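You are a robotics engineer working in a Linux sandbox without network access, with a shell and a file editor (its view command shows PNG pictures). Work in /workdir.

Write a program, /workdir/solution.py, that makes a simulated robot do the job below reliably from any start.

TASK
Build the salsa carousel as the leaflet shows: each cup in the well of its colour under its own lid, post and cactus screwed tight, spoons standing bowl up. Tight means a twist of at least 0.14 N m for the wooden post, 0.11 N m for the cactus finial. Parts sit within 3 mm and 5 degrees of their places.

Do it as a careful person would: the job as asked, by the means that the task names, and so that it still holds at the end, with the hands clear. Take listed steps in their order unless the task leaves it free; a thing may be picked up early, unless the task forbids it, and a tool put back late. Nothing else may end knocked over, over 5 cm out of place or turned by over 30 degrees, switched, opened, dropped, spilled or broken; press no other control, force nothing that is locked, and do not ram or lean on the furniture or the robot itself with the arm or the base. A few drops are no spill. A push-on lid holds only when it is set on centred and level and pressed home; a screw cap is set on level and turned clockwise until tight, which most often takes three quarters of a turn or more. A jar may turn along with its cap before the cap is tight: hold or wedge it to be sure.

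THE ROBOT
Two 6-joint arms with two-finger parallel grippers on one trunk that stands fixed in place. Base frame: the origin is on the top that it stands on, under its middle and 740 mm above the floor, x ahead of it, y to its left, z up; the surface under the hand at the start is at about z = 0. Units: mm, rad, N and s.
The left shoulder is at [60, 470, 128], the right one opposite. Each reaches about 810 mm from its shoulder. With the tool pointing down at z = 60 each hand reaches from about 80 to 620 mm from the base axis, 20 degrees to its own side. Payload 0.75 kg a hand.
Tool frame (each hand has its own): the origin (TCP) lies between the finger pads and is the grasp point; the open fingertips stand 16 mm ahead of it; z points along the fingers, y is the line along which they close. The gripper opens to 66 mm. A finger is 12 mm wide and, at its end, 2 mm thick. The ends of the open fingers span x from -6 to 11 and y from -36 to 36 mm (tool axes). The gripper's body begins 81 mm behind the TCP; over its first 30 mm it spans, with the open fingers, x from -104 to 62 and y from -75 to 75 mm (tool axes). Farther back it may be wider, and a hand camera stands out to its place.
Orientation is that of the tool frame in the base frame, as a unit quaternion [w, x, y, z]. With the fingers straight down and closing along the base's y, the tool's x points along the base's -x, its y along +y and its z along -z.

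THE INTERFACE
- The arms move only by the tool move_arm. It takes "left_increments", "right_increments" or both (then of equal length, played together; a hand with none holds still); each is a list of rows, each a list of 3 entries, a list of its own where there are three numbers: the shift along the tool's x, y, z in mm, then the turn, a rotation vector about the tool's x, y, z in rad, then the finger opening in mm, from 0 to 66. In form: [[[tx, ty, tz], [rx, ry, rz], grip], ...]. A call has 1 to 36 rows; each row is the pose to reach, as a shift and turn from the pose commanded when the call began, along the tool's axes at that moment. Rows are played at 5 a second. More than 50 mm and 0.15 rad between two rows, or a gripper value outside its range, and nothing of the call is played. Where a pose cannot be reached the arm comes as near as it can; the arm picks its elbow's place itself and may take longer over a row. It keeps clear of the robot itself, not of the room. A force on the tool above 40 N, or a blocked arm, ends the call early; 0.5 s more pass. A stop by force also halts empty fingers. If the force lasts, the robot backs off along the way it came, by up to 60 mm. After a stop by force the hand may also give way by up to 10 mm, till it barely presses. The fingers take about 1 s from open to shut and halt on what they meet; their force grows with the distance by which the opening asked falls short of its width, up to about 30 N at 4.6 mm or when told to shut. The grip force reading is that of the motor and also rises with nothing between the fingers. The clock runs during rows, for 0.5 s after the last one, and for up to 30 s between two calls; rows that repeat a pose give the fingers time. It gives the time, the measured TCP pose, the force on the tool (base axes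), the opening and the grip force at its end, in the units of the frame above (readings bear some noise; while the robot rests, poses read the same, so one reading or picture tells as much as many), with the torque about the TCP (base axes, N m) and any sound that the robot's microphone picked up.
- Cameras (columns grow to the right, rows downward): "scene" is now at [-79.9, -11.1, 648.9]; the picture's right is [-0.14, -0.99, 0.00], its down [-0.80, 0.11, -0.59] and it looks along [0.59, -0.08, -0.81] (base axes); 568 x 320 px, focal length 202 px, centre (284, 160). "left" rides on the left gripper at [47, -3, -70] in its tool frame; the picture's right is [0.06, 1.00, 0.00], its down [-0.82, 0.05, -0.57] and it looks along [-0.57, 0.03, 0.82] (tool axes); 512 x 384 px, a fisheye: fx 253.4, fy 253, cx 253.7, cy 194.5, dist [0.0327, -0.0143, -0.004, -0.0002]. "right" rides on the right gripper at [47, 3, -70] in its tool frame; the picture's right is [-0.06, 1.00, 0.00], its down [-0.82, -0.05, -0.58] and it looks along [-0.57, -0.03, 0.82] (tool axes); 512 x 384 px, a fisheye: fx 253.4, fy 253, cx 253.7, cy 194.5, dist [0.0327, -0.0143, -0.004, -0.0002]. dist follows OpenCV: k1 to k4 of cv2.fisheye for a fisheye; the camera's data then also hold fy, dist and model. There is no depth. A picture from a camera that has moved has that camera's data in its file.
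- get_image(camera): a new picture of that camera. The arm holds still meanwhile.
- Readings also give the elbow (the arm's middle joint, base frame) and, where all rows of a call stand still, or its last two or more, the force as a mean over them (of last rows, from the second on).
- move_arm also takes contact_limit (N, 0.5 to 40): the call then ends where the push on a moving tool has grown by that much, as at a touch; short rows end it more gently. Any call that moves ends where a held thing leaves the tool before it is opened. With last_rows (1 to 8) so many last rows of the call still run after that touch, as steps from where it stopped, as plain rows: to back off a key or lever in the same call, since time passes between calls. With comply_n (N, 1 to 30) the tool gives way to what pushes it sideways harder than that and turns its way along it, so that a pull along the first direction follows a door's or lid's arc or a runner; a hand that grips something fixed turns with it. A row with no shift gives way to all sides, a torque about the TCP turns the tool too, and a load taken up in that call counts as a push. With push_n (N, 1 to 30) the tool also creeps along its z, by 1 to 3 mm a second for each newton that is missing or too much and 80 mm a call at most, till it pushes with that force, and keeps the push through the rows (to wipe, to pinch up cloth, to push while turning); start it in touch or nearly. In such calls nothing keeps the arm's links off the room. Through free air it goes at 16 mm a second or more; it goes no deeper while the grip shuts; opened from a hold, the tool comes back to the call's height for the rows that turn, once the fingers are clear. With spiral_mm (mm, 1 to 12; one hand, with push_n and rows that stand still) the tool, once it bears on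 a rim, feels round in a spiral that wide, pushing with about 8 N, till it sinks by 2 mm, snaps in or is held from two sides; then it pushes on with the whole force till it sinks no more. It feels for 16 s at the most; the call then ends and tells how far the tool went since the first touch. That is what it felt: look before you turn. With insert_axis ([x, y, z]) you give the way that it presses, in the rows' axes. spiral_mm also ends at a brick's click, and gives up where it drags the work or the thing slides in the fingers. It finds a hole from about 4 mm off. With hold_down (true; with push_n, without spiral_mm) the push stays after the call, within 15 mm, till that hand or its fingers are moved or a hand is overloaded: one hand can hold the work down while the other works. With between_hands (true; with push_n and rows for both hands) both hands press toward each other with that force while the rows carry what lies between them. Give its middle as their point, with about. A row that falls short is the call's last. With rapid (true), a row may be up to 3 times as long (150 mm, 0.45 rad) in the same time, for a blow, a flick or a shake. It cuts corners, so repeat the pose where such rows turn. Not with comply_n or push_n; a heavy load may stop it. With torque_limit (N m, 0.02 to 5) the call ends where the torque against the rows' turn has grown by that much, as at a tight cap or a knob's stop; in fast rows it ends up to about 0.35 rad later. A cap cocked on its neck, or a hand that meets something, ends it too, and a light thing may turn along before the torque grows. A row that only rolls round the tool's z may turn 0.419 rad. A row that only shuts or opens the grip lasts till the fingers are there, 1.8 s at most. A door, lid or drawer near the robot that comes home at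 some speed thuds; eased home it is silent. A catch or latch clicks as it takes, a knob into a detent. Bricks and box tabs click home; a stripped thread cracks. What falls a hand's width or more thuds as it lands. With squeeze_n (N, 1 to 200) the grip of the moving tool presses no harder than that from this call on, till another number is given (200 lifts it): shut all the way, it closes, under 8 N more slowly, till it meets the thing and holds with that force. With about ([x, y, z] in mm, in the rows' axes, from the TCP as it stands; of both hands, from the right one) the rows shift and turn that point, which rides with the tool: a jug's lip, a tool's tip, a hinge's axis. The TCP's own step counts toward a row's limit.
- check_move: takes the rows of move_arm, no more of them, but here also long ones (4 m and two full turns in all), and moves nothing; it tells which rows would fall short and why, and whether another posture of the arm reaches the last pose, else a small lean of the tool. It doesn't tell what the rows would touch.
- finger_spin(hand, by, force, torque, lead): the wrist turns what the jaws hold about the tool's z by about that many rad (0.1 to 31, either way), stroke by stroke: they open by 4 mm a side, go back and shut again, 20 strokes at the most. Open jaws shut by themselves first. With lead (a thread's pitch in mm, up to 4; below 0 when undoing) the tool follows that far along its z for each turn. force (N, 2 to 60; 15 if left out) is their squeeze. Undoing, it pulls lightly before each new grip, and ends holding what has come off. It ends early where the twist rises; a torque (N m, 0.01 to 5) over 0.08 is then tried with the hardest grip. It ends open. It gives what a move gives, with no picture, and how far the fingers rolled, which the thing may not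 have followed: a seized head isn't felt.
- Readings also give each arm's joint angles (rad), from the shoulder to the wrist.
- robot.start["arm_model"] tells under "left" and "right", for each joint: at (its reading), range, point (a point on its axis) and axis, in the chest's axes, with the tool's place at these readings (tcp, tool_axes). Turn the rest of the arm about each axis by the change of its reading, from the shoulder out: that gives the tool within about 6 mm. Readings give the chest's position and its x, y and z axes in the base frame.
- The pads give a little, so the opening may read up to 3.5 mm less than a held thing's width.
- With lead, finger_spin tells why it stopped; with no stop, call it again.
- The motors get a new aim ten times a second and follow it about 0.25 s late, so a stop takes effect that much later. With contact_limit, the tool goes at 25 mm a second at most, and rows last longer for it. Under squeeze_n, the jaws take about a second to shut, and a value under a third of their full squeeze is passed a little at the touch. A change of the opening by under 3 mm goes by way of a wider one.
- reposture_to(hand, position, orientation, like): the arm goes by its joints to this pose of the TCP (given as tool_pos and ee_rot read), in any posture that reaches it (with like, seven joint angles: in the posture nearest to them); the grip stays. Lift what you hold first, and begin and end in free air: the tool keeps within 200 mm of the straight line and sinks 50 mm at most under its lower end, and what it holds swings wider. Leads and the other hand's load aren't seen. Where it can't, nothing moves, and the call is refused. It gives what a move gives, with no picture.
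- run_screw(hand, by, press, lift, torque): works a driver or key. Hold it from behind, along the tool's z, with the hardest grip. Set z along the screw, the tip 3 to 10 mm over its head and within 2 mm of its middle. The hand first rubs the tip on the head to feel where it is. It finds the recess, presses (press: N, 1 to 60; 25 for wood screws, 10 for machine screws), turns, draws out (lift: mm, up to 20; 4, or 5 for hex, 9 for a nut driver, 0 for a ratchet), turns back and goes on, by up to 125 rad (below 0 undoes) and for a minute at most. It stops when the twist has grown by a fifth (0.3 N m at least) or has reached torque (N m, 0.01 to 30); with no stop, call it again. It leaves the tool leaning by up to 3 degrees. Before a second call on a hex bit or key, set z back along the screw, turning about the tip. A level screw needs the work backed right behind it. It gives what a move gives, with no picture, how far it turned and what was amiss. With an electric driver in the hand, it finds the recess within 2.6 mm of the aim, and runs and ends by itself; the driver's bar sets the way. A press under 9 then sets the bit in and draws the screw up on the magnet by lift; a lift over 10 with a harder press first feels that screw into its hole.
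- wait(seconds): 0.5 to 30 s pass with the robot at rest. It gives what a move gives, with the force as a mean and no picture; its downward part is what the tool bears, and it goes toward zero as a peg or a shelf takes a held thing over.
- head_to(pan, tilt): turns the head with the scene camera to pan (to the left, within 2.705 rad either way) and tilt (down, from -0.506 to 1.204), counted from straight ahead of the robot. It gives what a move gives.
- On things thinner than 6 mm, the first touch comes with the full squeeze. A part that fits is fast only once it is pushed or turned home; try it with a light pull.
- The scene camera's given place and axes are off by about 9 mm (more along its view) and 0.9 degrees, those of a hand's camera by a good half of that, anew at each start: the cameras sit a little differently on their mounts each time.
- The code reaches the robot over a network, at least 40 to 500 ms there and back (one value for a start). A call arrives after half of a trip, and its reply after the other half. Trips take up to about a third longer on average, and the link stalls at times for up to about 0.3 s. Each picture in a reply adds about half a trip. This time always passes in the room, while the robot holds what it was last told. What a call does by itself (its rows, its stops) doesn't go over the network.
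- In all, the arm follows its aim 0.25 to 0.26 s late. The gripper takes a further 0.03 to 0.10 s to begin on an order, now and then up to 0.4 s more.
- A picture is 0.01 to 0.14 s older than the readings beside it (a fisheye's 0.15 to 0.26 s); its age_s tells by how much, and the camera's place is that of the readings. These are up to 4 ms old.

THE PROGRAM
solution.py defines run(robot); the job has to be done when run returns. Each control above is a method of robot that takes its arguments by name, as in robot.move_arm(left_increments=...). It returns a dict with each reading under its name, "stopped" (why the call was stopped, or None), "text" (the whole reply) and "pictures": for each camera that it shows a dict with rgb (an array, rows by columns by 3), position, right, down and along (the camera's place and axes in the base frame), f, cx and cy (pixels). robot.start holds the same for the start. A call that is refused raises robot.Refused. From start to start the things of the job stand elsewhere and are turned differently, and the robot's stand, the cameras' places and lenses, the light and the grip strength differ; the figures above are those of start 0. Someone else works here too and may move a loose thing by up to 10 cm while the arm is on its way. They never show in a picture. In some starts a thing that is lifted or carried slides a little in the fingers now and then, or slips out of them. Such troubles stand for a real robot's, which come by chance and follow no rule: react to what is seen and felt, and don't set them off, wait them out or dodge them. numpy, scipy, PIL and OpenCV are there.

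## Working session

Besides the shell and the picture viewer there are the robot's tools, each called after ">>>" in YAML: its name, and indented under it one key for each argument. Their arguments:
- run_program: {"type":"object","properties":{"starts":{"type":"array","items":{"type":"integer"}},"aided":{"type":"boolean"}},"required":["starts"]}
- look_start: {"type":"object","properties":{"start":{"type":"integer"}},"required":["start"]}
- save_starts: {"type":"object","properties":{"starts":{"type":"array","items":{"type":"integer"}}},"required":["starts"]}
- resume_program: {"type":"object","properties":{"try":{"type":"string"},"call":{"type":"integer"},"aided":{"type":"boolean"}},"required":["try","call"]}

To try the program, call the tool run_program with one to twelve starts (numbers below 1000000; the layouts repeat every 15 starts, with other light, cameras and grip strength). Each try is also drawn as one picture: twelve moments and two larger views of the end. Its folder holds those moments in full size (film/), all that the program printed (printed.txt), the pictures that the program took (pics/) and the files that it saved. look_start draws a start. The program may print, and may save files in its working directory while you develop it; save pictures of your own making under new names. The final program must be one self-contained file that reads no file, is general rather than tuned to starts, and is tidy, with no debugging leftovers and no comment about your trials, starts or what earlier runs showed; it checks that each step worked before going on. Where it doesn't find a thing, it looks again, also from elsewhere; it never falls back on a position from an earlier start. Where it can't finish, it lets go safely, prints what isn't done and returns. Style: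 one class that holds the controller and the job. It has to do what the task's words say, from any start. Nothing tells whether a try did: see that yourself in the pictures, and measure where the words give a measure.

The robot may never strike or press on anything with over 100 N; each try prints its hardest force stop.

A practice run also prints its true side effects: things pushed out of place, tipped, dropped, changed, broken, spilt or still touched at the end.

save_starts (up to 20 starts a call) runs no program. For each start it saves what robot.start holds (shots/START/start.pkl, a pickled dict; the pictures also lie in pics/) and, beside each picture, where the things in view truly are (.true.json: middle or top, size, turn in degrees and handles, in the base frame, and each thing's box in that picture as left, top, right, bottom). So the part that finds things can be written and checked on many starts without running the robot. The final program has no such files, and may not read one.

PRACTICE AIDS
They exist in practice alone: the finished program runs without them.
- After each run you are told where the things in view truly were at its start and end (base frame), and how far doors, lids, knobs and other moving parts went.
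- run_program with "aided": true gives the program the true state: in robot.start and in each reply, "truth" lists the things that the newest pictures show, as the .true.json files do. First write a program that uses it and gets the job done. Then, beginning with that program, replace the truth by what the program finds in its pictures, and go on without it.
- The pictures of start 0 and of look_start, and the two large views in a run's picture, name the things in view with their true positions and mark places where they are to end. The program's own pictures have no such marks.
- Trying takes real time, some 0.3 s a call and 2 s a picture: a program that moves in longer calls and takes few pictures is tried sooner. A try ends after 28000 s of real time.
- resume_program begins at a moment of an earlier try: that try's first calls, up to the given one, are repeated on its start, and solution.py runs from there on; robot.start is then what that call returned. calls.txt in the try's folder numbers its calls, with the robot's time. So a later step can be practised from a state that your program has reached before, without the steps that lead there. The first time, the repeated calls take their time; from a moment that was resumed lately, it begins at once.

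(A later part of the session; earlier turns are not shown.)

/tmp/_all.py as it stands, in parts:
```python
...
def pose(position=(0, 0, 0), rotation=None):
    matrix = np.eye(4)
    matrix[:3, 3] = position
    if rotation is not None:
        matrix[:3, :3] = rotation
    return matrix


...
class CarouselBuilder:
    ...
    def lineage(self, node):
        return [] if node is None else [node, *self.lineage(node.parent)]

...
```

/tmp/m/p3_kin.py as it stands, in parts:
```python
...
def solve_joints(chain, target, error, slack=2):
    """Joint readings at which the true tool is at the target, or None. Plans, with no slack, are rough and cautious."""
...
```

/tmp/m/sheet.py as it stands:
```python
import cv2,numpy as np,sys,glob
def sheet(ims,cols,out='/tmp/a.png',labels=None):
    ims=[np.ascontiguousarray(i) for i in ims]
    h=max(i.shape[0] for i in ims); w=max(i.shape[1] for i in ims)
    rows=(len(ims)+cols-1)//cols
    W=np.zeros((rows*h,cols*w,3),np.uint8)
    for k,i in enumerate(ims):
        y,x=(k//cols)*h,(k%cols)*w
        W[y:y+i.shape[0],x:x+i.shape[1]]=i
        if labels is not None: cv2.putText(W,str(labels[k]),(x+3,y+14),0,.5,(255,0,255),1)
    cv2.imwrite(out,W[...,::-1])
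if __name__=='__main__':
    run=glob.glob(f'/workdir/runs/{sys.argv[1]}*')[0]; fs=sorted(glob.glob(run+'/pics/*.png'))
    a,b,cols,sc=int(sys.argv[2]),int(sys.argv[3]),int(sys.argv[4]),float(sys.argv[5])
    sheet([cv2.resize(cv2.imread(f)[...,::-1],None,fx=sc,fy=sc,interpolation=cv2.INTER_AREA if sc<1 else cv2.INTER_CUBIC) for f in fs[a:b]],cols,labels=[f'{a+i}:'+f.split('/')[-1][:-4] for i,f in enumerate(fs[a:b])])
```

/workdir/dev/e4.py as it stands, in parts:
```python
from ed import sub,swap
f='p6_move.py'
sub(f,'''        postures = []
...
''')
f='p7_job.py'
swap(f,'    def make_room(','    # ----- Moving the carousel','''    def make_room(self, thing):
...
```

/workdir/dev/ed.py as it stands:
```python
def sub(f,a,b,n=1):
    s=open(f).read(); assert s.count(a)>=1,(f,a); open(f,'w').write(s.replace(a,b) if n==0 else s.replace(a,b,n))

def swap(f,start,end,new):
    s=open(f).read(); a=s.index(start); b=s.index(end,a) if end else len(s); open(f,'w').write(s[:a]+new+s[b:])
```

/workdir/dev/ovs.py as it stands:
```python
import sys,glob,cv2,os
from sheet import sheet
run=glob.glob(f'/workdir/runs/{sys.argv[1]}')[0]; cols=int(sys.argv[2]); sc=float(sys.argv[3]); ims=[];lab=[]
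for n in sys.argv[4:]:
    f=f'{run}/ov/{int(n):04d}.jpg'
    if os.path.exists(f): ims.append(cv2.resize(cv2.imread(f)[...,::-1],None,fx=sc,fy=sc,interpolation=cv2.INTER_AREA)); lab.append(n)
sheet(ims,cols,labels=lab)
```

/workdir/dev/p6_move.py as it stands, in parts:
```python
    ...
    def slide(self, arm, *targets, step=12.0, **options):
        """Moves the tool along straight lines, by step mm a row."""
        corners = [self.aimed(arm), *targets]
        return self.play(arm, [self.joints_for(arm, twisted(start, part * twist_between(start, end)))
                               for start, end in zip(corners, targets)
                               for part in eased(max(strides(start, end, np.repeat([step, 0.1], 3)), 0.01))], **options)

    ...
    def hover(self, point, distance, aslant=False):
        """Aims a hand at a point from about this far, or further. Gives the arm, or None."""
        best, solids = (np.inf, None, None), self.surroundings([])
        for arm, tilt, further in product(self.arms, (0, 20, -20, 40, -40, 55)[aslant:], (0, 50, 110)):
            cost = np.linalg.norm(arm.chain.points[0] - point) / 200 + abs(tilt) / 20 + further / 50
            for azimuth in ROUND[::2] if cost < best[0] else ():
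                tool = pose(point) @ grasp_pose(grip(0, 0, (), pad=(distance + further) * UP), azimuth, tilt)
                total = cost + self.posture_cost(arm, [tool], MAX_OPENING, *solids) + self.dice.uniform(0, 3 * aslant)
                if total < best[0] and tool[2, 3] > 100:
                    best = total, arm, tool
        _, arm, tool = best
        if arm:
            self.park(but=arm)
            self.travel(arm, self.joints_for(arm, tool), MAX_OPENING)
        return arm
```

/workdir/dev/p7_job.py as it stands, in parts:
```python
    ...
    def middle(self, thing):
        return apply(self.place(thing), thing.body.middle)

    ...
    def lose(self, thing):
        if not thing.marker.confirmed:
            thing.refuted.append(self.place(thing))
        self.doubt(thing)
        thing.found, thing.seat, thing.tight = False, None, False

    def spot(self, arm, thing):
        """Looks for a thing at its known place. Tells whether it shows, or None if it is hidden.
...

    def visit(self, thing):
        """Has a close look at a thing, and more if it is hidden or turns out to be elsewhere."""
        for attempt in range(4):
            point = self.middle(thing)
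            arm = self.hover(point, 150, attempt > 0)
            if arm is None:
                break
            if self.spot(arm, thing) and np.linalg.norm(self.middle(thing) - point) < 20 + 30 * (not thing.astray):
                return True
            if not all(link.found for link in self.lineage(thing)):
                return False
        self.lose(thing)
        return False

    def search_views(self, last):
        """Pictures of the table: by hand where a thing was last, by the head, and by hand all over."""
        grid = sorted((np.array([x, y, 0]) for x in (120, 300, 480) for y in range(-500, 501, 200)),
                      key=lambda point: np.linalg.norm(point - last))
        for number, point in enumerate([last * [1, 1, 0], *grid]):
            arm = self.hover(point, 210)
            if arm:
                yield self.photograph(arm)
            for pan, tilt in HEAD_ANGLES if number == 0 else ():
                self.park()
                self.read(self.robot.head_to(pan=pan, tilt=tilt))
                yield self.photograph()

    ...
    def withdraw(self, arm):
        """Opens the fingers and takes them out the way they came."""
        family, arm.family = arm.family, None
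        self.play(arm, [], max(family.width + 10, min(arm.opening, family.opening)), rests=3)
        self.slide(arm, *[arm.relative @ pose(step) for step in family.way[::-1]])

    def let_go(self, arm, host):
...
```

```bash
cd /workdir/dev; cat p4_parts.py; cat ed.py; cat build.py; cat s2.py; cat w.sh
```

```text
# ---------------------------------------------------------------------------------------------
# The things on the table, and how they are held. Angles here are in degrees.

ROUND = range(0, 360, 15)
TILTS = (0, 12, -12, 24, -24, 36, -36, 48, -48, 60, -60, 75, -75, 90, -90)
ALL_TILTS = range(-180, 180, 12)
FROM_BEHIND = ((0, 0, -60), (0, 0, -24))
ON_TABLE = np.array([1, 1, 0, 0, 0, 0.0])
HEAD_ANGLES = [(0, 1.0), (0.6, 1.0), (-0.6, 1.0), (0, 0.8), (0, 1.2)]
TRAVEL_ROOM = 24.0
SCREW_REACH = 525.0  # How far from its shoulder an upright hand can still turn the cactus.
WRIST_FRICTION = 0.06  # At most this much of the twist that is read, in N m, is not on the thread.
ON_AXIS = ("foot", "post")  # What sits on these sits on the spindle or a thread.
STAGES = ("ring", "turntable", "collar", "cup", "lid", "post", "cactus", "spoon")


def grip(height, width, tilts, azimuths=ROUND, way=FROM_BEHIND, pad=PAD, axis=np.eye(4), opening=None):
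    """A family of grasps with the pads at this height on an axis. The way in is given in the tool's axes."""
    return SimpleNamespace(centre=axis @ pose(height * UP), width=width, tilts=tilts, azimuths=azimuths, way=way,
                           pad=np.array(pad), opening=opening or min(width + 20, MAX_OPENING))


def screw_grips(height, width):
    """Upright grasps, entered from the side, in which the wrist's roll alone turns the thing."""
    return [grip(height, width, (0,), ROUND, ((50 * side, 0, -20), (22 * side, 0, -10)), (0, 0, PAD[2]), opening=62)
            for side in (1, -1)]


def grasp_pose(family, azimuth, tilt):
    return family.centre @ pose(rotation=spin(azimuth)[:3, :3] @ turn([0, -np.radians(tilt), 0]) @ DOWN) @ pose(-family.pad)


def spin(degrees, centre=(0, 0, 0)):
    """A turn about an upright axis."""
    return pose(centre, turn_z(np.radians(degrees))) @ pose(-np.array(centre))


def approach(tool, way, lift=0.0):
    """A tool pose, the poses by which the fingers come and go, and the pose that much higher."""
    return [tool, *[tool @ pose(step) for step in way], *([pose(lift * UP) @ tool] if lift else [])]


CRANK_GRIPS = [grip(17, 21, TILTS[:11], (60, 75, 90, 105, 120, 240, 255, 270, 285, 300), axis=socket, opening=34)
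               for socket in SOCKETS]
DRAG_GRIPS = [grip(32, 12, TILTS[:7], way=((0, 0, -80), (0, 0, -45)))]


def describe(name, body, colour, yaws=(0,), pitches=(), grips=(), host=None, seats=(), entry=0.0, spins=ROUND,
             leans=(0,), righting_grips=(), twist=0.0, screw_grips=(), looks=()):
    """Yaws: upright turns that look different. Pitches: ways to lie. Seats: its places on its host, which it
    enters from that far above, turned by any of the spins. Leans: how it may be let go on the table, best first.
    Twist: what makes it tight, in N m. Looks: the bodies that it may show, if not just its own."""
    looks = looks or [body]
    return dict(locals())


def inventory():
    """The things in the order in which they are looked for."""
    half_turn = range(0, 180, 15)
    yield describe("turntable", turntable_body(), "wood", ROUND, (), [grip(21, 36, TILTS[:5])], "foot", [pose(22 * UP)], 55)
    yield describe("foot", FOOT, "iron")
    yield describe("rack", RACK, "pine", half_turn)
    yield describe("peg block", PEG_BLOCK, "pine", half_turn)
    yield describe("leaflet", leaflet_body(), "print", range(-20, 21, 5))
    for colour, well in zip(WELL_COLOURS, WELLS):
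        yield describe(f"{colour} lid", lid_body(colour), colour, (0,), (139,), [grip(20, 14, TILTS)], f"{colour} cup",
                       [pose(40 * UP)], 5, leans=(0, 30, 55), righting_grips=[grip(6, 55.4, ALL_TILTS)])
        yield describe(f"{colour} cup", cup_body(colour), colour, (0,), (90, 180), [grip(35, 55.4, TILTS)], "turntable",
                       [pose(well)], 5, leans=(0, 15, 90), righting_grips=[grip(32, 55.4, ALL_TILTS)])
    yield describe("cactus", cactus_body(0), "green", half_turn, (90,),
                   [grip(42, 15.8, TILTS, (0, 180)), grip(42, 48, TILTS[:7], (90, 270)),
                    grip(42, 47, TILTS[5:], (75, 90, 105, 255, 270, 285), pad=PAD - 2.5 * UP)],
                   "post", [pose(74.5 * UP)], 9, leans=(0, 90), twist=0.11, screw_grips=screw_grips(18, 15.8),
                   looks=[cactus_body(1), cactus_body(-1)])
    yield describe("post", POSTS[0], "wood", (0,), (90,), [grip(58, 23, TILTS[:7]), *[grip(z, 23, TILTS[7:]) for z in (50, 34)]],
                   "foot", [pose(65 * UP)], 12, leans=(0, 90), twist=0.14, screw_grips=screw_grips(36, 23), looks=POSTS[1:])
    for name, looks, colour, width, height in (("ring", RINGS, "white", 54, 14), ("collar", COLLARS, "brass", 28, 56)):
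        yield describe(name, looks[0], colour, (0,), (), [grip(4.7, width, TILTS[:1]), grip(6.5, width, TILTS[1:9])],
                       "foot", [pose(height * UP)], 77 - height, looks=looks)
    for ordinal in ("first", "second", "third", "fourth"):
        yield describe(f"{ordinal} spoon", SPOON, "teal", half_turn[::3], (90,), [grip(52, 10.8, (36, *TILTS[7:]))],
                       "turntable", SOCKETS, 24, (0, 180), leans=(90,))


def grounded(body, rotation):
    """The pose in which a body, turned like this, touches the table with its middle over the origin."""
    return pose(-np.r_[rotation[:2] @ body.middle, (body.points @ rotation[2]).min()], rotation)


def stances(thing, fallen):
    """Poses in which a thing can rest on the table."""
    angles = [(yaw, 0) for yaw in thing.marker.yaws]
    angles += [(yaw, pitch) for pitch in thing.pitches * fallen for yaw in (ROUND if pitch < 180 else [0])]
    return [grounded(thing.body, turn_z(np.radians(yaw)) @ turn([np.radians(pitch), 0, 0])) for yaw, pitch in angles]


def lean_of(matrix):
    return np.degrees(np.arccos(np.clip(matrix[2, 2], -1, 1)))
def sub(f,a,b,n=1):
    s=open(f).read(); assert s.count(a)>=1,(f,a); open(f,'w').write(s.replace(a,b) if n==0 else s.replace(a,b,n))

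def swap(f,start,end,new):
    s=open(f).read(); a=s.index(start); b=s.index(end,a) if end else len(s); open(f,'w').write(s[:a]+new+s[b:])
import glob,sys,os
d=os.path.dirname(os.path.abspath(__file__))
src=''.join(open(f).read() for f in sorted(glob.glob(d+'/p[0-9]_*.py')))
if len(sys.argv)>1 and sys.argv[1]!='final':
    resume=None
    if len(sys.argv)>2: resume=glob.glob(f'/workdir/runs/{sys.argv[2]}*/ck_{int(sys.argv[3]):04d}.pkl')[0]
    src+=open(d+'/devwrap.py').read()+f'RESUME = {resume!r}\n'+open(f'{d}/{sys.argv[1]}.py').read()
compile(src,'solution.py','exec'); open('/workdir/solution.py','w').write(src); print(len(src.split('\n')),'lines')
#!/bin/bash
# w.sh RUN FROM TO [noplay]
awk -F'[][]' -v a=$2 -v b=$3 '$2>=a && $2<=b' /workdir/runs/$1/dev.txt | { [ -n "$4" ] && grep -v "  play" || cat; } | sed -E 's/ yaws.*//; s/ Tz.*//' | cut -c1-${W:-200}
```

```bash
cd /workdir/dev; cat devwrap.py | head -150; cat s2.py; ./w.sh 016_start60 430 480 | head -90
```

```text
# ======== DEV ONLY ========
import pickle, time, os, traceback, json
np.set_printoptions(precision=1, suppress=True, linewidth=200)
TRUE = {'turntable': 'wooden turntable', 'foot': 'carousel foot', 'ring': 'glide ring', 'collar': 'brass collar', 'post': 'wooden post', 'cactus': 'cactus finial'}
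for c in WELL_COLOURS: TRUE[c + ' cup'] = c + ' salsa cup'; TRUE[c + ' lid'] = c + ' cup lid'
DEG = np.array([1, 1, 1, 57.3, 57.3, 57.3])
class Spy:
    def __init__(s, robot, n=0):
        s.robot, s.start, s.Refused, s.n, s.log, s.truth, s.f, s.reply = robot, robot.start, robot.Refused, n, [], {}, open('dev.txt', 'w', 1), None
    def say(s, *a): print(f'[{s.n}]', *a, file=s.f)
    def __getattr__(s, name):
        def call(**k):
            s.n += 1
            try: r = getattr(s.robot, name)(**k)
            except s.Refused as e: s.say('REFUSED', name, e); raise
            s.log.append((s.n, name, k, {a: ({c: {x: y for x, y in p.items() if x != 'rgb'} for c, p in b.items()} if a == 'pictures' else b) for a, b in r.items()}))
            if name != 'get_image': s.reply = r
            t = r.get('truth')
            if t is not None: s.truth = {x['name']: x for x in (t['things'] if isinstance(t, dict) else t)}
            extra = [l for l in r['text'].split('\n') if not l.startswith(('t:', 'left_', 'right_', 'chest', 'head', 'left joints', 'right joints'))]
            if name != 'get_image' and (extra or r['stopped']): s.say('TEXT', name, r['stopped'], extra)
            return r
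        return call
def overlay(b, view, z=1.5):
    im = cv2.resize(np.clip(view.rgb, 0, 255).astype(np.uint8), None, fx=z, fy=z, interpolation=cv2.INTER_CUBIC)
    bl = cv2.resize(view.blind.astype(np.uint8), im.shape[1::-1], interpolation=cv2.INTER_NEAREST) > 0; im[bl, 2] = im[bl, 2] // 2 + 60
    view.pose = b.place(view.camera)
    for t in b.things.values():
        if not t.found or (t.seen is None and view.dist is not None): continue
        w = b.place(t); e = body_edges(view, t.body, w, b.scene(but=[t])); col = {True: (0, 255, 0), False: (255, 0, 0), None: (255, 0, 255)}[t.seen]
        for u in project(view, apply(w, e.points)): cv2.circle(im, (int(((u[0] + .5) * z - .5) * 16), int(((u[1] + .5) * z - .5) * 16)), 10, col, -1, cv2.LINE_AA, 4)
    return im
class Dev(CarouselBuilder):
    def say(s, *a): s.robot.say(*a)
    def accept(s, node, camera, fit, floor):
        m = twist_between(s.place(node), fit.pose); r = super().accept(node, camera, fit, floor)
        s.notes = getattr(s, 'notes', []) + [f'{node.name}:{fit.share:.2f}/{np.linalg.norm(m[:3]):.1f}/{np.linalg.norm(m[3:])*57:.1f}' + (f'!{r:.0f}' if r > 12 else '')]
        return r
    def look(s, arm, *wanted):
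        s.notes = []; r = super().look(arm, *wanted)
        os.makedirs('ov', exist_ok=True); cv2.imwrite(f'ov/{s.robot.n:04d}.jpg', overlay(s, arm.view)[..., ::-1])
        s.robot.log.append((s.robot.n, 'look', arm.name, dict(tool=arm.relative, width=arm.width, camera=s.place(arm.camera), held=arm.held and arm.held.name, things={n: (s.place(t), t.seen) for n, t in s.things.items() if t.found})))
        tr = ''
        for t in wanted:
            x = s.robot.truth.get(TRUE.get(t.name))
            if x: tr += f" {t.name} err {apply(s.place(t), t.body.middle) - x['centre']} tilt {x['tilt']}/{np.degrees(np.arccos(min(1,s.place(t)[2,2]))):.1f}"
        tr += ' yaws ' + str([s.robot.truth.get(TRUE[n], {}).get('yaw') for n in ('foot', 'turntable', 'post', 'cactus')])
        s.say('look', arm.name, [t.name for t in wanted], r, ' '.join(s.notes), 'FAIL:' + ','.join(n for n, t in s.things.items() if t.seen is False), tr)
        return r
    def play(s, arm, path, opening=None, rests=1, free=True, **o):
        q0, s0 = arm.joints, arm.sense; r = super().play(arm, path, opening, rests, free, **o)
        goal = path[-1] if len(path) else q0
        m = twist_between(forward(arm.chain, goal, arm.error)[0], arm.relative) * DEG
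        s.robot.log.append((s.robot.n, 'play', arm.name, dict(q0=q0, s0=s0, goal=goal, q=arm.joints, cmd=arm.command, sense=arm.sense, free=free, held=arm.held and arm.held.name, n=len(path))))
        s.say('  play', arm.name[0], len(path), 'at', arm.relative[:3, 3], 'miss', m, 'w', arm.width, 'F', np.array(r[arm.name + '_force']), 'Tz', r[arm.name + '_wrist_torque'][2], '' if free else 'contact', 'j5', round(np.degrees(arm.joints[5]), 1), round(np.degrees(arm.command[5]), 1))
        return r
    def best_grasp(s, thing, *a):
        t = time.process_time(); p = super().best_grasp(thing, *a)
        s.say('PLAN', thing.name, p and (p.arm.name, round(float(p.cost), 1), round(np.degrees(np.arccos(min(1, -p.grasp[2, 2]))))), 'cpu', round(time.process_time() - t, 1)); return p
    def lower(s, arm, host, seat):
        r = super().lower(arm, host, seat); o = s.offset(arm.held, host, seat); s.say('LOWERED', arm.held.name, o[0], round(np.degrees(o[1]), 1)); return r
    def sits(s, thing, seat):
        r = super().sits(thing, seat); o = s.offset(thing, s.things[thing.host], seat); abs(o[0]).max() < 20 and s.say('SITS', thing.name, r, o[0], round(np.degrees(o[1]), 1)); return r
    def search(s, view, thing, *a, **k):
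        r = super().search(view, thing, *a, **k); s.say('search', view.camera.name, thing.name, r, s.place(thing)[:3, 3], round(s.place(thing)[2, 2], 1))
        return r
    def survey(s):
        super().survey(); os.makedirs('ov', exist_ok=True); cv2.imwrite(f'ov/{s.robot.n:04d}.jpg', overlay(s, s.photograph())[..., ::-1])
    def persist(s, step):
        def logged():
            if s.setbacks >= 5: raise KeyError('dev: enough setbacks')
            try: return step()
            except (RuntimeError, ValueError, cv2.error, s.robot.Refused) as e: s.say('SETBACK', repr(e), ' < '.join(f.name for f in traceback.extract_tb(e.__traceback__)[::-1][:6])); raise
        r = super().persist(logged); s.checkpoint('left ' + str(len(s.undone())))
        if STOP(s): raise KeyError('dev: stop')
        return r
    def prepare(s):
        if RESUME is None: super().prepare()
    def inspect(s): s.say('INSPECT'); return super().inspect()
    def make_room(s, t): s.say('MAKE ROOM', t.name); return super().make_room(t)
    def lose(s, t): s.say('LOSE', t.name); return super().lose(t)
    def recover(s):
        try: return super().recover()
        except (RuntimeError, s.robot.Refused) as e: s.say('SETBACK in recover', e, ' < '.join(f.name for f in traceback.extract_tb(e.__traceback__)[::-1][:5])); raise
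    def stroke(s, a, d, t): r = super().stroke(a, d, t); s.say('STROKE', round(d), r); return r
    def settle(s, t, seat): o = s.offset(t, s.things[t.host], seat); s.say('SETTLE', t.name, o[0], round(np.degrees(o[1]), 1)); return super().settle(t, seat)
    def crank(s, d): s.say('CRANK', round(d)); return super().crank(d)
    def set_aside(s, t, g=None): s.say('ASIDE', t.name); return super().set_aside(t, g)
    def checkpoint(s, label):
        d = {k: v for k, v in s.__dict__.items() if k != 'robot'}
        for a in s.arms: a.view = None
        pickle.dump(d, open(f'ck_{s.robot.n:04d}.pkl', 'wb')); s.say('CHECKPOINT', label, 't', s.robot.reply and s.robot.reply['t'], 'cpu', round(time.process_time()), 'wall', round(time.time() - T0))
T0 = time.time(); STOP = lambda b: False
def dev_start(robot, resume=None):
    if resume is None: return Dev(Spy(robot))
    b = Dev.__new__(Dev); b.__dict__.update(pickle.load(open(resume, 'rb'))); b.robot = Spy(robot, int(resume[-8:-4]))
    fresh = {d['name']: d for d in inventory()}; b.__dict__.setdefault('unchecked', False)
    for n, t in b.things.items():
        if t.seat is not None: t.seat = min(fresh[n]['seats'], key=lambda x: abs(x - t.seat).sum())
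        t.__dict__.update(fresh[n]); t.__dict__.setdefault('astray', False); t.__dict__.setdefault('turned', False)
    return b
def run(robot):
    global RESUME
    if robot.start['t'] < 1: RESUME = None
    b = dev_start(robot, RESUME)
    try: b.build()
    except Exception: b.say(traceback.format_exc()); print(traceback.format_exc()[-200:])
    finally: pickle.dump(b.robot.log, open('log.pkl', 'wb'))
[430]   play l 3 at [277.7  39.  114.7] miss [ 0.1 -0.1 -0.1  0.1  0.   3. ] w 22.7 F [-1.3  2.5 -0.8]
[431]   play l 3 at [277.7  39.  114.7] miss [ 0.1 -0.1 -0.1  0.1  0.   3.1] w 22.7 F [ 0.4 -2.2  0.9]
[432]   play l 3 at [277.7  39.  114.7] miss [ 0.1 -0.1 -0.1  0.1  0.   2.9] w 22.7 F [-0.9  0.   0.1]
[433]   play l 3 at [277.7  39.  114.7] miss [ 0.1 -0.1 -0.1  0.1  0.   3.1] w 22.7 F [-3.7  5.7  0.3]
[433] STROKE 180 True
[434]   play l 2 at [277.7  39.  114.7] miss [ 0.   0.  -0.   0.   0.   0.1] w 22.7 F [-3.2  9.6  0.3]
[435]   play l 0 at [277.6  39.3 115.6] miss [-0.   0.3  0.8  0.1  0.1  0.9] w 62.1 F [-4.3  8.  -2.4]
[436] look left ['post', 'turntable'] False turntable:0.70/0.3/0.3 yellow lid:1.00/0.2/0.1 blue lid:1.00/0.2/0.6 blue cup:0.56/0.4/0.4 red lid:1.00/0.4/0.3 green lid:1.00/0.4/0.3 red cup:0.50/0.1/0.1 
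[436] SETTLE post [0.1 0.  1.4] 0.0
[437]   play l 0 at [277.8  39.1 116.1] miss [ 0.2 -0.2  0.5 -0.  -0.   0. ] w 62.1 F [-2.4  5.4 -2.2]
[438]   play l 9 at [328.5  44.1 131.6] miss [ 0.9 -0.3 -4.4  0.1  0.3  0.2] w 62.1 F [-7.2 12.  -2.5]
[438] CHECKPOINT left 5 t 1104.5 cpu 218 wall 1427
[438] PLAN cactus ('left', 11.8, 90) cpu 0.3
[438] MAKE ROOM cactus
[438] ASIDE cactus
[438] PLAN cactus ('left', 8.5, 90) cpu 0.1
[438] PLAN cactus None cpu 0.1
[438] PLAN cactus None cpu 0.1
[438] PLAN cactus None cpu 0.1
[438] PLAN cactus None cpu 0.1
[438] PLAN cactus None cpu 0.1
[438] PLAN cactus None cpu 0.1
[438] PLAN cactus None cpu 0.1
[438] PLAN cactus None cpu 0.1
[438] PLAN cactus ('left', 9.3, 90) cpu 0.5
[439]   play l 19 at [382.9 179.9  82.7] miss [-3.4  2.   4.  -0.4 -0.   0.2] w 65.9 F [ 0.4 -0.9  3.3]
[440] look left ['cactus'] True cactus:0.83/0.5/0.5 FAIL:foot 
[441]   play l 6 at [385.5 179.4  41. ] miss [-1.2 -0.8 -1.8  0.  -0.1 -0. ] w 65.9 F [ 0.9 -1.7  3.3]
[442] look left ['cactus'] True cactus:0.78/0.5/0.5 FAIL:foot 
[443]   play l 10 at [385.3 182.2  17.8] miss [-1.6  0.5 -1.   0.   0.2 -0. ] w 65.9 F [ 1.1 -1.   3.8]
[444]   play l 10 at [387.5 181.3  17.9] miss [ 0.6 -0.5 -1.   0.  -0.1 -0.2] w 65.9 F [ 1.3 -0.3  3.6]
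[445] look left ['cactus'] True cactus:0.72/0.4/0.7 FAIL:foot 
[446]   play l 0 at [387.9 183.2  16.2] miss [ 0.6  2.1 -1.5  0.1  0.3  0. ] w 10.6 F [-0.6  0.7  3.4]
[446] SETBACK RuntimeError('the fingers did not close on the cactus') close_on < pick < set_aside < set_aside < fit < advance
[447]   play l 0 at [384.8 181.1  16.1] miss [-3.1 -2.1 -0.  -0.   0.2  0.1] w 56.5 F [-3.5  1.4  4.9]
[448]   play l 9 at [387.7 178.6  78.8] miss [ 3.   1.4  2.8 -0.2 -0.2  0. ] w 56.6 F [ 0.9 -0.3 -5.9]
[448] PLAN cactus ('left', 13.1, 90) cpu 0.2
[448] MAKE ROOM cactus
[448] ASIDE cactus
[448] PLAN cactus ('left', 9.7, 90) cpu 0.1
[448] PLAN cactus None cpu 0.1
[448] PLAN cactus None cpu 0.1
[448] PLAN cactus None cpu 0.1
[448] PLAN cactus None cpu 0.1
[448] PLAN cactus None cpu 0.1
[448] PLAN cactus None cpu 0.1
[448] PLAN cactus None cpu 0.2
[448] PLAN cactus None cpu 0.2
[448] PLAN cactus ('left', 10.6, 90) cpu 0.5
[449]   play l 1 at [386.9 179.2  78.7] miss [ 0.5  1.1  0.   0.2 -0.1 -0. ] w 65.8 F [ 9.2 -8.  -1.2]
[450] look left ['cactus'] True cactus:0.80/20.9/22.3!1110 FAIL:foot 
[450] SETBACK RuntimeError('the cactus does not show where it was') reach_for < pick < set_aside < set_aside < fit < advance
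[450] PLAN cactus ('left', 13.2, 90) cpu 0.4
[450] MAKE ROOM cactus
[450] ASIDE cactus
[450] PLAN cactus ('left', 11.5, 90) cpu 0.2
[450] PLAN cactus None cpu 0.2
[450] PLAN cactus None cpu 0.2
[450] PLAN cactus None cpu 0.2
[450] PLAN cactus None cpu 0.2
[450] PLAN cactus None cpu 0.2
[450] PLAN cactus None cpu 0.2
[450] PLAN cactus None cpu 0.2
[450] PLAN cactus None cpu 0.2
[450] PLAN cactus ('left', 12.5, 90) cpu 0.8
[451]   play l 5 at [377.7 182.2  80.1] miss [-0.5 -2.1  1.1 -0.1 -0.  -0. ] w 65.8 F [ 8.2 -7.1 -1.9]
[452] look left ['cactus'] True red cup:0.90/0.5/0.4 cactus:0.79/0.2/1.0 FAIL:foot 
[453]   play l 5 at [378.2 186.3  42.8] miss [ 0.8  0.2 -0.2  0.1 -0.2 -0. ] w 65.8 F [ 1.  -0.9  4.4]
[454] look left ['cactus'] True cactus:0.79/0.1/1.3 FAIL:foot 
[455]   play l 10 at [376.1 187.   18.7] miss [-1.1 -0.4 -0.3 -0.1  0.5 -0.2] w 65.8 F [ 1.6 -0.2  3.7]
[456]   play l 10 at [377.8 187.2  19.1] miss [ 0.6 -0.2  0.  -0.2 -0.4 -0. ] w 65.8 F [ 2.3 -0.3  3.7]
[457] look left ['cactus'] True cactus:0.77/0.2/0.2 FAIL:foot 
[458]   play l 0 at [377.4 187.4  18. ] miss [-0.1  0.2 -0.8  0.2  0.   0.1] w 46.2 F [ 1.9 -1.   5.5]
[459]   play l 8 at [376.1 187.1  47.8] miss [-1.4 -0.3 -0.2 -0.4  0.2 -0.1] w 46.2 F [ 1.  -2.1 -6.6]
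[460] look left ['cactus'] True cactus:0.80/0.4/0.5 FAIL:foot 
[462]   play l 42 at [141.7 -59.1  41.3] miss [ 5.9 -6.  -0.9  0.7 -1.   0.2] w 46.1 F [  0.8 -18.1  -1.5]
[463] look left ['cactus'] True cactus:0.82/0.4/0.5 FAIL:foot 
[464]   play l 5 at [137.7 -52.5  31.9] miss [ 2.   0.7 -0.5 -0.4 -0.3  0.1] w 46.1 F [  0.8 -11.3  -3.3]
[465] look left ['cactus'] True cactus:0.82/0.1/0.0 FAIL:foot 
[466]   play l 5 at [135.6 -54.6  26.5] miss [-0.1 -1.4  3.1 -0.2 -0.2  0. ] w 46.1 F [0.  6.8 1.5]
[467]   play l 9 at [134.1 -51.6  21.1] miss [-1.6  1.5 -2.3  0.2  0.5  0.2] w 46.1 F [-0.5  2.7  2. ]
[468]   play l 13 at [136.  -53.3  24. ] miss [ 0.3 -0.1  0.6  0.  -0.2 -0.2] w 46.1 F [ 0.2 -1.6  4.4]
[469]   play l 4 at [136.  -53.1  19.6] miss [ 0.3  0.1  1.2  0.1 -0.2  0.1] w 46.1 F [-0.4 -0.8  4.7]
[469] LOWERED cactus [ 0.4  0.1 -0.8] 0.1
[470]   play l 2 at [136.  -53.1  19.4] miss [-0.   0.  -0.2  0.   0.   0. ] w 46.1 F [-1.   3.6  2.3]
[471]   play l 0 at [136.4 -52.5  18.3] miss [ 0.4  0.5 -1.2  0.2  0.   0.1] w 57.1 F [-0.7  7.3  0.7]
[472]   play l 9 at [136.8 -53.4  78.4] miss [ 0.7 -0.8  0.2 -0.2  0.   0.1] w 57.1 F [ 0.4 -1.5 -5.5]
[473] look left ['cactus'] True turntable:0.83/0.8/0.5 blue cup:0.76/0.3/0.3 cactus:0.82/1.0/1.7 FAIL:foot 
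[473] PLAN cactus ('right', 9.7, 75) cpu 1.3
[473] MAKE ROOM cactus
```

```bash
cd /workdir/dev; python3 ovs.py 016_start60 2 1.0 445 450 457 460; grep -n "def cactus_body" -A22 p1_shapes.py
```

```text
77:def cactus_body(high_side):
78-    """The arm on one side is a little higher than the other; a side of zero gives the mean of both."""
79-    def stem(radius, low, high, x):
80-        return lathe([(0, low, "green"), (radius, low), (radius, high - 2), (radius - 0.6, high - 0.6),
81-                      (radius - 2, high), (0, high)], (x, 0, 0))
82-
83-    pieces = [lathe([(3, 6, "hole"), (3, 0, "brass"), (11, 0, "bronze"), (11, 11, "brass"), (7.9, 11)]),
84-              stem(7.9, 11, 61.2, 0)]
85-    for side in (-1, 1):
86-        elbow, tip = 29.5 + 3 * side * high_side, 52.6 + 2.6 * side * high_side
87-        pieces += [rod(5, 0, 14.8, "green", elbow * UP, turn([0, side * np.pi / 2, 0])),
88-                   rod(5, -1.5, 9.6, "green", (13.3 * side, 0, elbow), turn([0, side * np.pi / 4, 0])),
89-                   stem(5, elbow + 4.2, tip, 19 * side)]
90-    return make_body(*pieces)
91-
92-
93-def leaflet_body():
94-    lean = turn([0, 0.5, 0])
95-    pictures = [(150, 215, 33, "iron"), (50, 208, 33, "shade"), (-50, 223, 34, "print"), (-150, 212, 34, "mixed"),
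96-                (150, 128, 30, "mixed"), (50, 128, 30, "mixed"), (-55, 125, 27, "mixed"), (-150, 122, 24, "mixed"),
97-                (150, 36, 24, "mixed"), (22, 42, 35, "print"), (-126, 45, 34, "print")]
98-    return make_body(slab((8, 420, 310), "paper", lean @ [4, 0, 155], lean),
99-                     *[rod(radius, -0.5, 0, colour, lean @ [0, y, z], lean @ SIDEWAYS)
```

View /tmp/a.png

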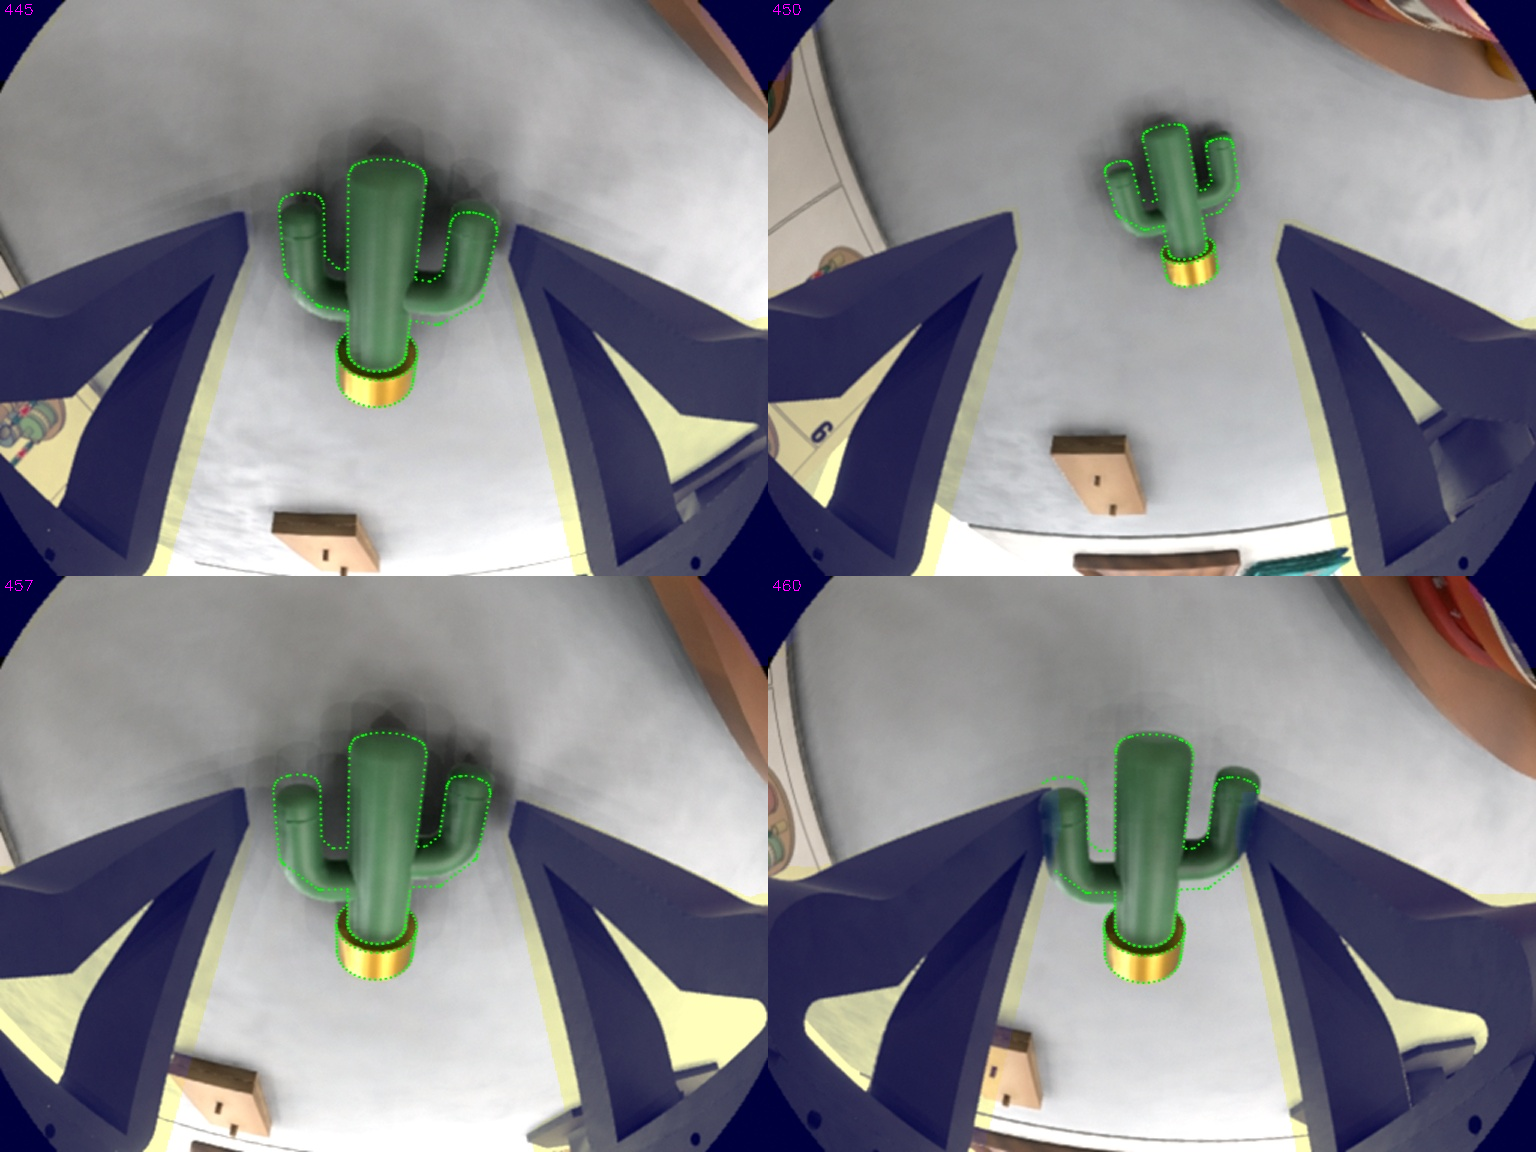

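```bash
cd /workdir/dev; cat > _e.py <<'EOF'
from ed import *
swap('p7_job.py','    def visit(self, thing):','    def search_views', '''    def visit(self, thing):
        """Has a close look at a thing, and more if it is hidden or turns out to be elsewhere."""
        sightings = []
        for attempt in range(4):
            point = self.middle(thing)
            arm = self.hover(point, 150, attempt > 0 or thing in self.spoons)
            if arm is None:
                break
            sightings.append(self.spot(arm, thing))
            if sightings[-1] and np.linalg.norm(self.middle(thing) - point) < 20 + 30 * (not thing.astray):
                return True
            if not all(link.found for link in self.lineage(thing)):
                return False
        if thing.seat is None or False in sightings:
            self.lose(thing)
        return False

''')
sub('p6_move.py','(0, 20, -20, 40, -40, 55)[aslant:]','(0, 20, -20, 40, -40, 55)[2 * aslant:]')
sub('p7_job.py','''        """Opens the fingers and takes them out the way they came."""''','''        """Opens the fingers and takes them out the way they came, as far as the arm reaches."""''')
sub('p7_job.py','''        self.slide(arm, *[arm.relative @ pose(step) for step in family.way[::-1]])
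''','''        way = [arm.relative @ pose(step) for step in family.way[::-1]]
        self.slide(arm, *takewhile(lambda tool: solve_joints(arm.chain, tool, arm.error) is not None, way))
''')
EOF
python3 _e.py; cat p3_kin.py | sed -n 1,171p; cat mock.py | head -120
```

```text
# ---------------------------------------------------------------------------------------------
# Arm kinematics. An error vector describes how the true arm differs from the one that is read.

JOINTS = [0, 1, 3, 4, 5, 6]
OFFSETS, SAG, BASE, LINKS, WRIST, DRIFT = (
    slice(0, 6), slice(6, 9), slice(9, 15), slice(15, 21), slice(21, 27), slice(27, 33))
DRIFT_SIGMA = np.r_[[0.4] * 3, [0.002] * 3]
ERROR_SIGMA = np.r_[0.015, 0.02, 0.02, 0.045, 0.045, 0.045, [0.008] * 3, 5, 5, 3, [0.008] * 3, [2.0] * 6,
                    1, 1, 2, [0.005] * 3, DRIFT_SIGMA]
NO_ERROR = np.zeros(len(ERROR_SIGMA))
STRIDE = np.repeat([36.0, 0.13], 3)  # The usual shift and turn of one row.
DOWN = np.diag([-1.0, 1.0, -1.0])


def make_chain(model, chest):
    """The arm with all its joints at zero, where it stands straight up."""
    chain = SimpleNamespace(
        points=np.array(model["point"], float)[JOINTS] + chest, axes=unit(np.array(model["axis"], float)[JOINTS]),
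        tool=pose(np.array(model["tcp"]) + chest, rotation_of(np.array(model["tool_axes"]).T)),
        limits=np.array(model["range"])[JOINTS])
    chain.tool, chain.points, chain.axes = forward(chain, -np.array(model["at"])[JOINTS])
    return chain


def forward(chain, joints, error=NO_ERROR):
    """Tool pose, joint points and joint axes at these joint angles."""
    angles, shoulder = joints + error[OFFSETS], chain.points[1]
    upper, fore = np.sin(joints[1]), np.sin(joints[1] + joints[2])
    angles[[1, 2, 4]] += error[SAG] * [upper + fore, fore, np.sin(joints[1] + joints[2] + joints[4])]
    rotation = turn(error[BASE][3:])
    shift = error[BASE][:3] + shoulder - rotation @ shoulder
    points, axes = np.empty((6, 3)), np.empty((6, 3))
    for j in range(6):
        if j in (2, 3):
            shift = shift + rotation @ error[LINKS][3 * j - 6:3 * j - 3]
        points[j], axes[j] = rotation @ chain.points[j] + shift, rotation @ chain.axes[j]
        rotation = rotation @ turn(chain.axes[j] * angles[j])
        shift = points[j] - rotation @ chain.points[j]
    tool = pose(shift, rotation) @ chain.tool @ pose(error[WRIST][:3], turn(error[WRIST][3:]))
    return twisted(tool, error[DRIFT]), points, axes


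def ideal_joints(chain, target):
    """Joint angles of a flawless arm, elbow up and wrist bent down, or None out of reach."""
    shoulder, elbow, wrist = chain.points[[1, 2, 4]]
    upper, fore = np.linalg.norm(elbow - shoulder), np.linalg.norm(wrist - elbow)
    reach = apply(target @ inverse(chain.tool), wrist) - shoulder
    bend = (reach @ reach - upper ** 2 - fore ** 2) / (2 * upper * fore)
    if abs(bend) >= 1:
        return None
    bend = np.arccos(bend)
    lean = np.arctan2(np.hypot(*reach[:2]), reach[2]) - np.arctan2(fore * np.sin(bend), upper + fore * np.cos(bend))
    hand = (turn_z(heading(reach)) @ turn([0, lean + bend, 0])).T @ target[:3, :3] @ chain.tool[:3, :3].T
    crook = np.arctan2(*(elbow - shoulder)[[0, 2]])
    sense = np.sign(chain.axes[:, 2])
    return np.array([sense[0] * heading(reach), lean - crook, bend + crook, sense[3] * heading(hand[:, 2]),
                     np.arccos(np.clip(hand[2, 2], -1, 1)), sense[5] * np.arctan2(hand[2, 1], -hand[2, 0])])


def solve_joints(chain, target, error, slack=2):
    """Joint readings at which the true tool is at the target, or None. Plans, with no slack, are rough and cautious."""
    aim, joints = target, ideal_joints(chain, target)
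    for _ in range(1 + slack):
        if joints is None:
            return None
        aim = aim @ inverse(forward(chain, joints, error)[0]) @ target
        joints = ideal_joints(chain, aim)
    if joints is None or joints[2] < 0.37 - 0.05 * slack or joints[4] < 0.3 - 0.1 * slack:
        return None
    return joints if (abs(joints - chain.limits.mean(1)) < np.ptp(chain.limits, axis=1) / 2 - 0.15 + 0.06 * slack).all() else None


def friction_lag(joints):
    """How far friction holds each joint behind its command. At the shoulder that grows with the reach."""
    reach = 305 * np.sin(joints[1] + 0.2) + 300 * np.sin(joints[1] + joints[2])
    return np.array([1.6, 2 + 0.023 * abs(reach), 7.3, 1.6, 2.5, 1.6]) / 1000


def refine_joints(chain, joints, tool, joint_sigma, turn_sigma):
    """Sharpens rounded joint readings by a reading of the tool's pose."""
    expected, points, axes = forward(chain, joints)
    jacobian = np.hstack([np.cross(axes, expected[:3, 3] - points), axes]).T
    noise = np.diag(np.repeat([0.1, turn_sigma], 3) ** 2) / joint_sigma ** 2
    return joints + jacobian.T @ np.linalg.solve(jacobian @ jacobian.T + noise, twist_between(expected, tool))


def error_jacobian(chain, joints, error):
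    tool = forward(chain, joints, error)[0]
    return np.stack([twist_between(tool, forward(chain, joints, error + step)[0]) / step.max()
                     for step in np.diag(ERROR_SIGMA * 1e-3)], 1)


def strides(start, end, stride=STRIDE):
    return np.linalg.norm((twist_between(start, end) / stride).reshape(2, 3), axis=1).max()


def eased(length):
    """Fractions of a way that is this many full steps long, starting and ending gently."""
    time = np.linspace(0, 1, int(np.ceil(1.25 * length + min(length, 1.0))) + 1)[1:]
    return np.where(time < 0.2, time ** 2 / 0.32, np.where(time > 0.8, 1 - (1 - time) ** 2 / 0.32, (time - 0.1) / 0.8))


# ---------------------------------------------------------------------------------------------
# The gripper's shape, and clearances.

PAD = np.array([3.7, 0.0, 13.0])  # Where a thing is held: the middle of the pads, just behind their tips.
MAX_OPENING = 66.0
FINGER_OUTLINE = [((8.7, 1.67, 16), (19.4, 25.4, -38), 22), ((-1.2, 0, 16), (-27, 7.1, -55), 26),
                  ((8.7, 0, 16), (-1.2, 0, 16), 8), ((2.3, 1.8, -2.2), (-16.2, 7, -54), 16),
                  ((2.3, 1.8, -2.2), (10.4, 5.9, -42.5), 10)]
FINGER_HULLS = [[(8.7, 0, 16), (-1.2, 0, 16), (8.7, 1.7, 16), (-30, 7.5, -63), (19.4, 25.4, -38), (19.4, 5, -38),
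                 (15, 26, -63)],
                [(x, y, z) for x, z in ((20, -40), (28, -46), (31, -54), (28, -62), (22, -81), (-35, -81), (-30, -63))
                 for y in (6.5, 29)]]
FINGER = np.array([(x, y, 16 - back, 0.05 * back) for back in (0, 4, 8, 13, 19, 26, 34, 43, 54, 66, 80)
                   for x in np.linspace(-1.2 - 0.36 * back, 8.7 + (0.2 if back < 55 else 0.3) * back, 3)
                   for y in (0.1 * back, min(1.7 + 0.44 * back, 29))])
PALM = np.array([(x, y, z, 16) for x in np.linspace(-94, 52, 8) for y in np.linspace(-65, 65, 7)
                 for z in (-91, -120, -150) if z == -91 or x in (-94, 52) or abs(y) == 65]
                + [(47, 0, -76, 18), (0, 0, -190, 50)])
MAST = make_body(rod(52, 0, 45, "iron"), rod(28, 0, 400, "iron", (5, 0, 30), turn([0, -0.36, 0])))
ARM_BASE = make_body(rod(108, 0, 20, "iron"), rod(72, 20, 90, "iron"), rod(55, 90, 170, "iron"),
                     slab((110, 110, 80), "iron", (-130, 0, 40)))
SHOULDER_ROOM = make_body(rod(75, 90, 230, "iron"))
HAND = make_body(slab((170, 150, 80), "iron", (-21, 0, -121)), slab((60, 120, 97), "iron", (0, 0, -32)),
                 rod(50, -240, -160, "iron"))
LINK = make_body(rod(42, -40, 345, "iron"))
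TABLE = make_body(slab((2000, 2000, 20), "table", (0, 0, -10)))


def on_fingers(points, opening):
    """Points on one shut finger, repeated on both fingers at this opening."""
    points = np.array(points, float)
    points[:, 1] += opening / 2
    mirrored = points.copy()
    mirrored[:, 1] *= -1
    return [points, mirrored]


def finger_edges(view, tool, opening):
    runs = [(start + np.linspace(0.05, 0.75, count)[:, None] * np.subtract(end, start), np.subtract(end, start))
            for start, end, count in FINGER_OUTLINE]
    points = np.vstack(on_fingers(np.vstack([run for run, _ in runs]), opening))
    tangents = np.vstack(on_fingers(np.vstack([np.tile(unit(along), (len(run), 1)) for run, along in runs]), 0))
    inside = np.repeat(np.vstack(on_fingers([(-1, 4.9, -33)], opening)), len(points) // 2, 0)
    pixels, normals = edge_normals(view, apply(tool, points), tangents @ tool[:3, :3].T)
    normals *= np.sign(((pixels - project(view, apply(tool, inside))) * normals).sum(1))[:, None]
    return SimpleNamespace(points=points, normals=normals, contrast=np.tile([1.0, 0, 0], (len(points), 1)))


def hand_balls(opening):
    """Balls (x, y, z, radius) that fill the gripper."""
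    return np.vstack([*on_fingers(FINGER, min(opening, MAX_OPENING)), PALM])


def make_solids(scene):
    pieces = [(piece, where @ piece.pose) for body, where in scene for piece in body.pieces]
    return SimpleNamespace(frames=np.array([frame for _, frame in pieces]), half=np.array([p.half for p, _ in pieces]),
                           turned=np.array([piece.outline is not None for piece, _ in pieces]))


def distances(solids, points):
    """The distance from each point to the nearest solid, where that is under 80 mm."""
    centres, reach = solids.frames[:, :3, 3], np.einsum("mij,mj->mi", abs(solids.frames[:, :3, :3]), solids.half) + 80
    near = ((centres + reach > points.min(0)) & (centres - reach < points.max(0))).all(1)
    local = abs((points - centres[near, None]) @ solids.frames[near, :3, :3])
    beyond, turned = local - solids.half[near, None], solids.turned[near]
    beyond[turned, :, 0] = np.hypot(local[turned, :, 0], local[turned, :, 1]) - solids.half[near][turned, :1]
    beyond[turned, :, 1] = -1e3
    return (np.linalg.norm(np.maximum(beyond, 0), axis=2) + np.minimum(beyond.max(2), 0)).min(0, initial=80)
"""Dry run of the planning on the surveyed layouts, with a flawless robot."""
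from lib import *
import traceback,io,contextlib
LAY=pickle.load(open('/workdir/dev/layouts.pkl','rb')); ST=pickle.load(open('/workdir/shots/1/start.pkl','rb'))
class Mock(CarouselBuilder):
    def __init__(s,lay):
        super().__init__(SimpleNamespace(start=ST,Refused=KeyError)); s.notes=[]; s.rows=0
        for n,t in s.things.items():
            if t in s.spoons: s.put(t,s.things['rack'],RACK_HOLES[s.spoons.index(t)],np.zeros(6))
            else: s.put(t,None,lay[n],np.zeros(6))
            t.confirmed=True
        for a in s.arms: a.joints=a.expected=a.command=s.parking(a); a.relative=forward(a.chain,a.joints)[0]
    def play(s,arm,path,opening=None,rests=1,free=True,slack=False,**o):
        if opening is not None: arm.opening=min(opening,66); arm.width=arm.opening or arm.family.width
        s.rows+=len(path)+rests+2.5
        if len(path):
            assert abs(np.diff([arm.joints,*path],axis=0)).max()<.6,'jump'
            arm.joints=arm.expected=path[-1]; arm.relative=forward(arm.chain,arm.joints)[0]
        return {'stopped':None}
    def look(s,arm,*w):
        for t in w: t.seen=t.confirmed=True
        return True
    def tie(s,*a): pass
    def attach(s,n,p): w=s.place(n); n.parent,n.relative=p,inverse(s.place(p))@w
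    def relax(s,arm): pass
    def lower(s,arm,host,seat): s.slide(arm,s.over(arm,host,seat,0),step=3); return 0
    def pick(s,p): s.notes.append(f"{p.thing.name.replace(' ','')[:2]+p.thing.name[-3:]}:{p.arm.name[0]}{np.degrees(np.arccos(min(1,-p.grasp[2,2]))):.0f}/{p.cost:.1f}"); super().pick(p)
    def crank(s,d): s.notes.append(f'CRANK{d:.0f}'); super().crank(d)
    def set_aside(s,t,g=None): s.notes.append('ASIDE' if g else 'CLEAR'); return super().set_aside(t,g)
    def plan_sweep(s,t,f,m):
        p=super().plan_sweep(t,f,m); s.notes.append('('+(f"{t.name[:4]} {p.arm.name[0]}{np.degrees(np.arccos(min(1,-p.grasp[2,2]))):.0f}/{p.cost:.1f}" if p else 'none')+')'); return p
    def persist(s,step,*a):
        def logged(*a):
            try: return step(*a)
            except RuntimeError as e: s.notes.append('!!'+'<'.join(f.name for f in traceback.extract_tb(e.__traceback__)[::-1][:4])); raise
        return super().persist(logged,*a)
    def tighten(s,t):
        p=s.plan_sweep(t,t.screw_grips,[spin(-d,s.place(t)[:3,3]) for d in range(30,181,30)])
        if p is None: raise RuntimeError('no screw grasp')
        s.reach_for(p); s.withdraw(p.arm); t.tight=True
def dry(k,lay,hook=None):
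    b=Mock(lay); t0=time.time(); out=io.StringIO()
    try:
        with contextlib.redirect_stdout(out):
            while b.undone() or b.unchecked:
                if not b.persist(b.advance): raise RuntimeError
                if hook and hook(b): break
        r='OK'
    except RuntimeError as e: r='FAILED'
    except Exception: r=traceback.format_exc()
    print(k,r,round(time.time()-t0),'s cpu',round(b.rows/5),'s;',' '.join(b.notes),sorted(set(out.getvalue().split('\n')[:-1])),flush=True); return b
if __name__=='__main__':
    for k in map(int,sys.argv[1:]): dry(k,LAY[k])
```

```bash
cd /workdir/dev; python3 build.py s2; timeout 300 python3 mock.py 2 2>&1 | cut -c1-700
```

```text
2045 lines
2 OK 73 s cpu 537 s; riing:l0/1.1 tuble:l0/0.8 colar:l0/0.8 blcup:r0/0.9 grcup:r12/2.5 yecup:r12/3.0 recup:r24/4.1 bllid:l24/2.9 yelid:l12/1.8 relid:r24/3.3 grlid:r0/1.2 poost:l0/0.9 (post l0/2.3) catus:l0/0.9 (cact l0/1.7) fioon:r36/5.3 seoon:r36/4.9 thoon:r36/5.5 fooon:l36/5.0 []
```

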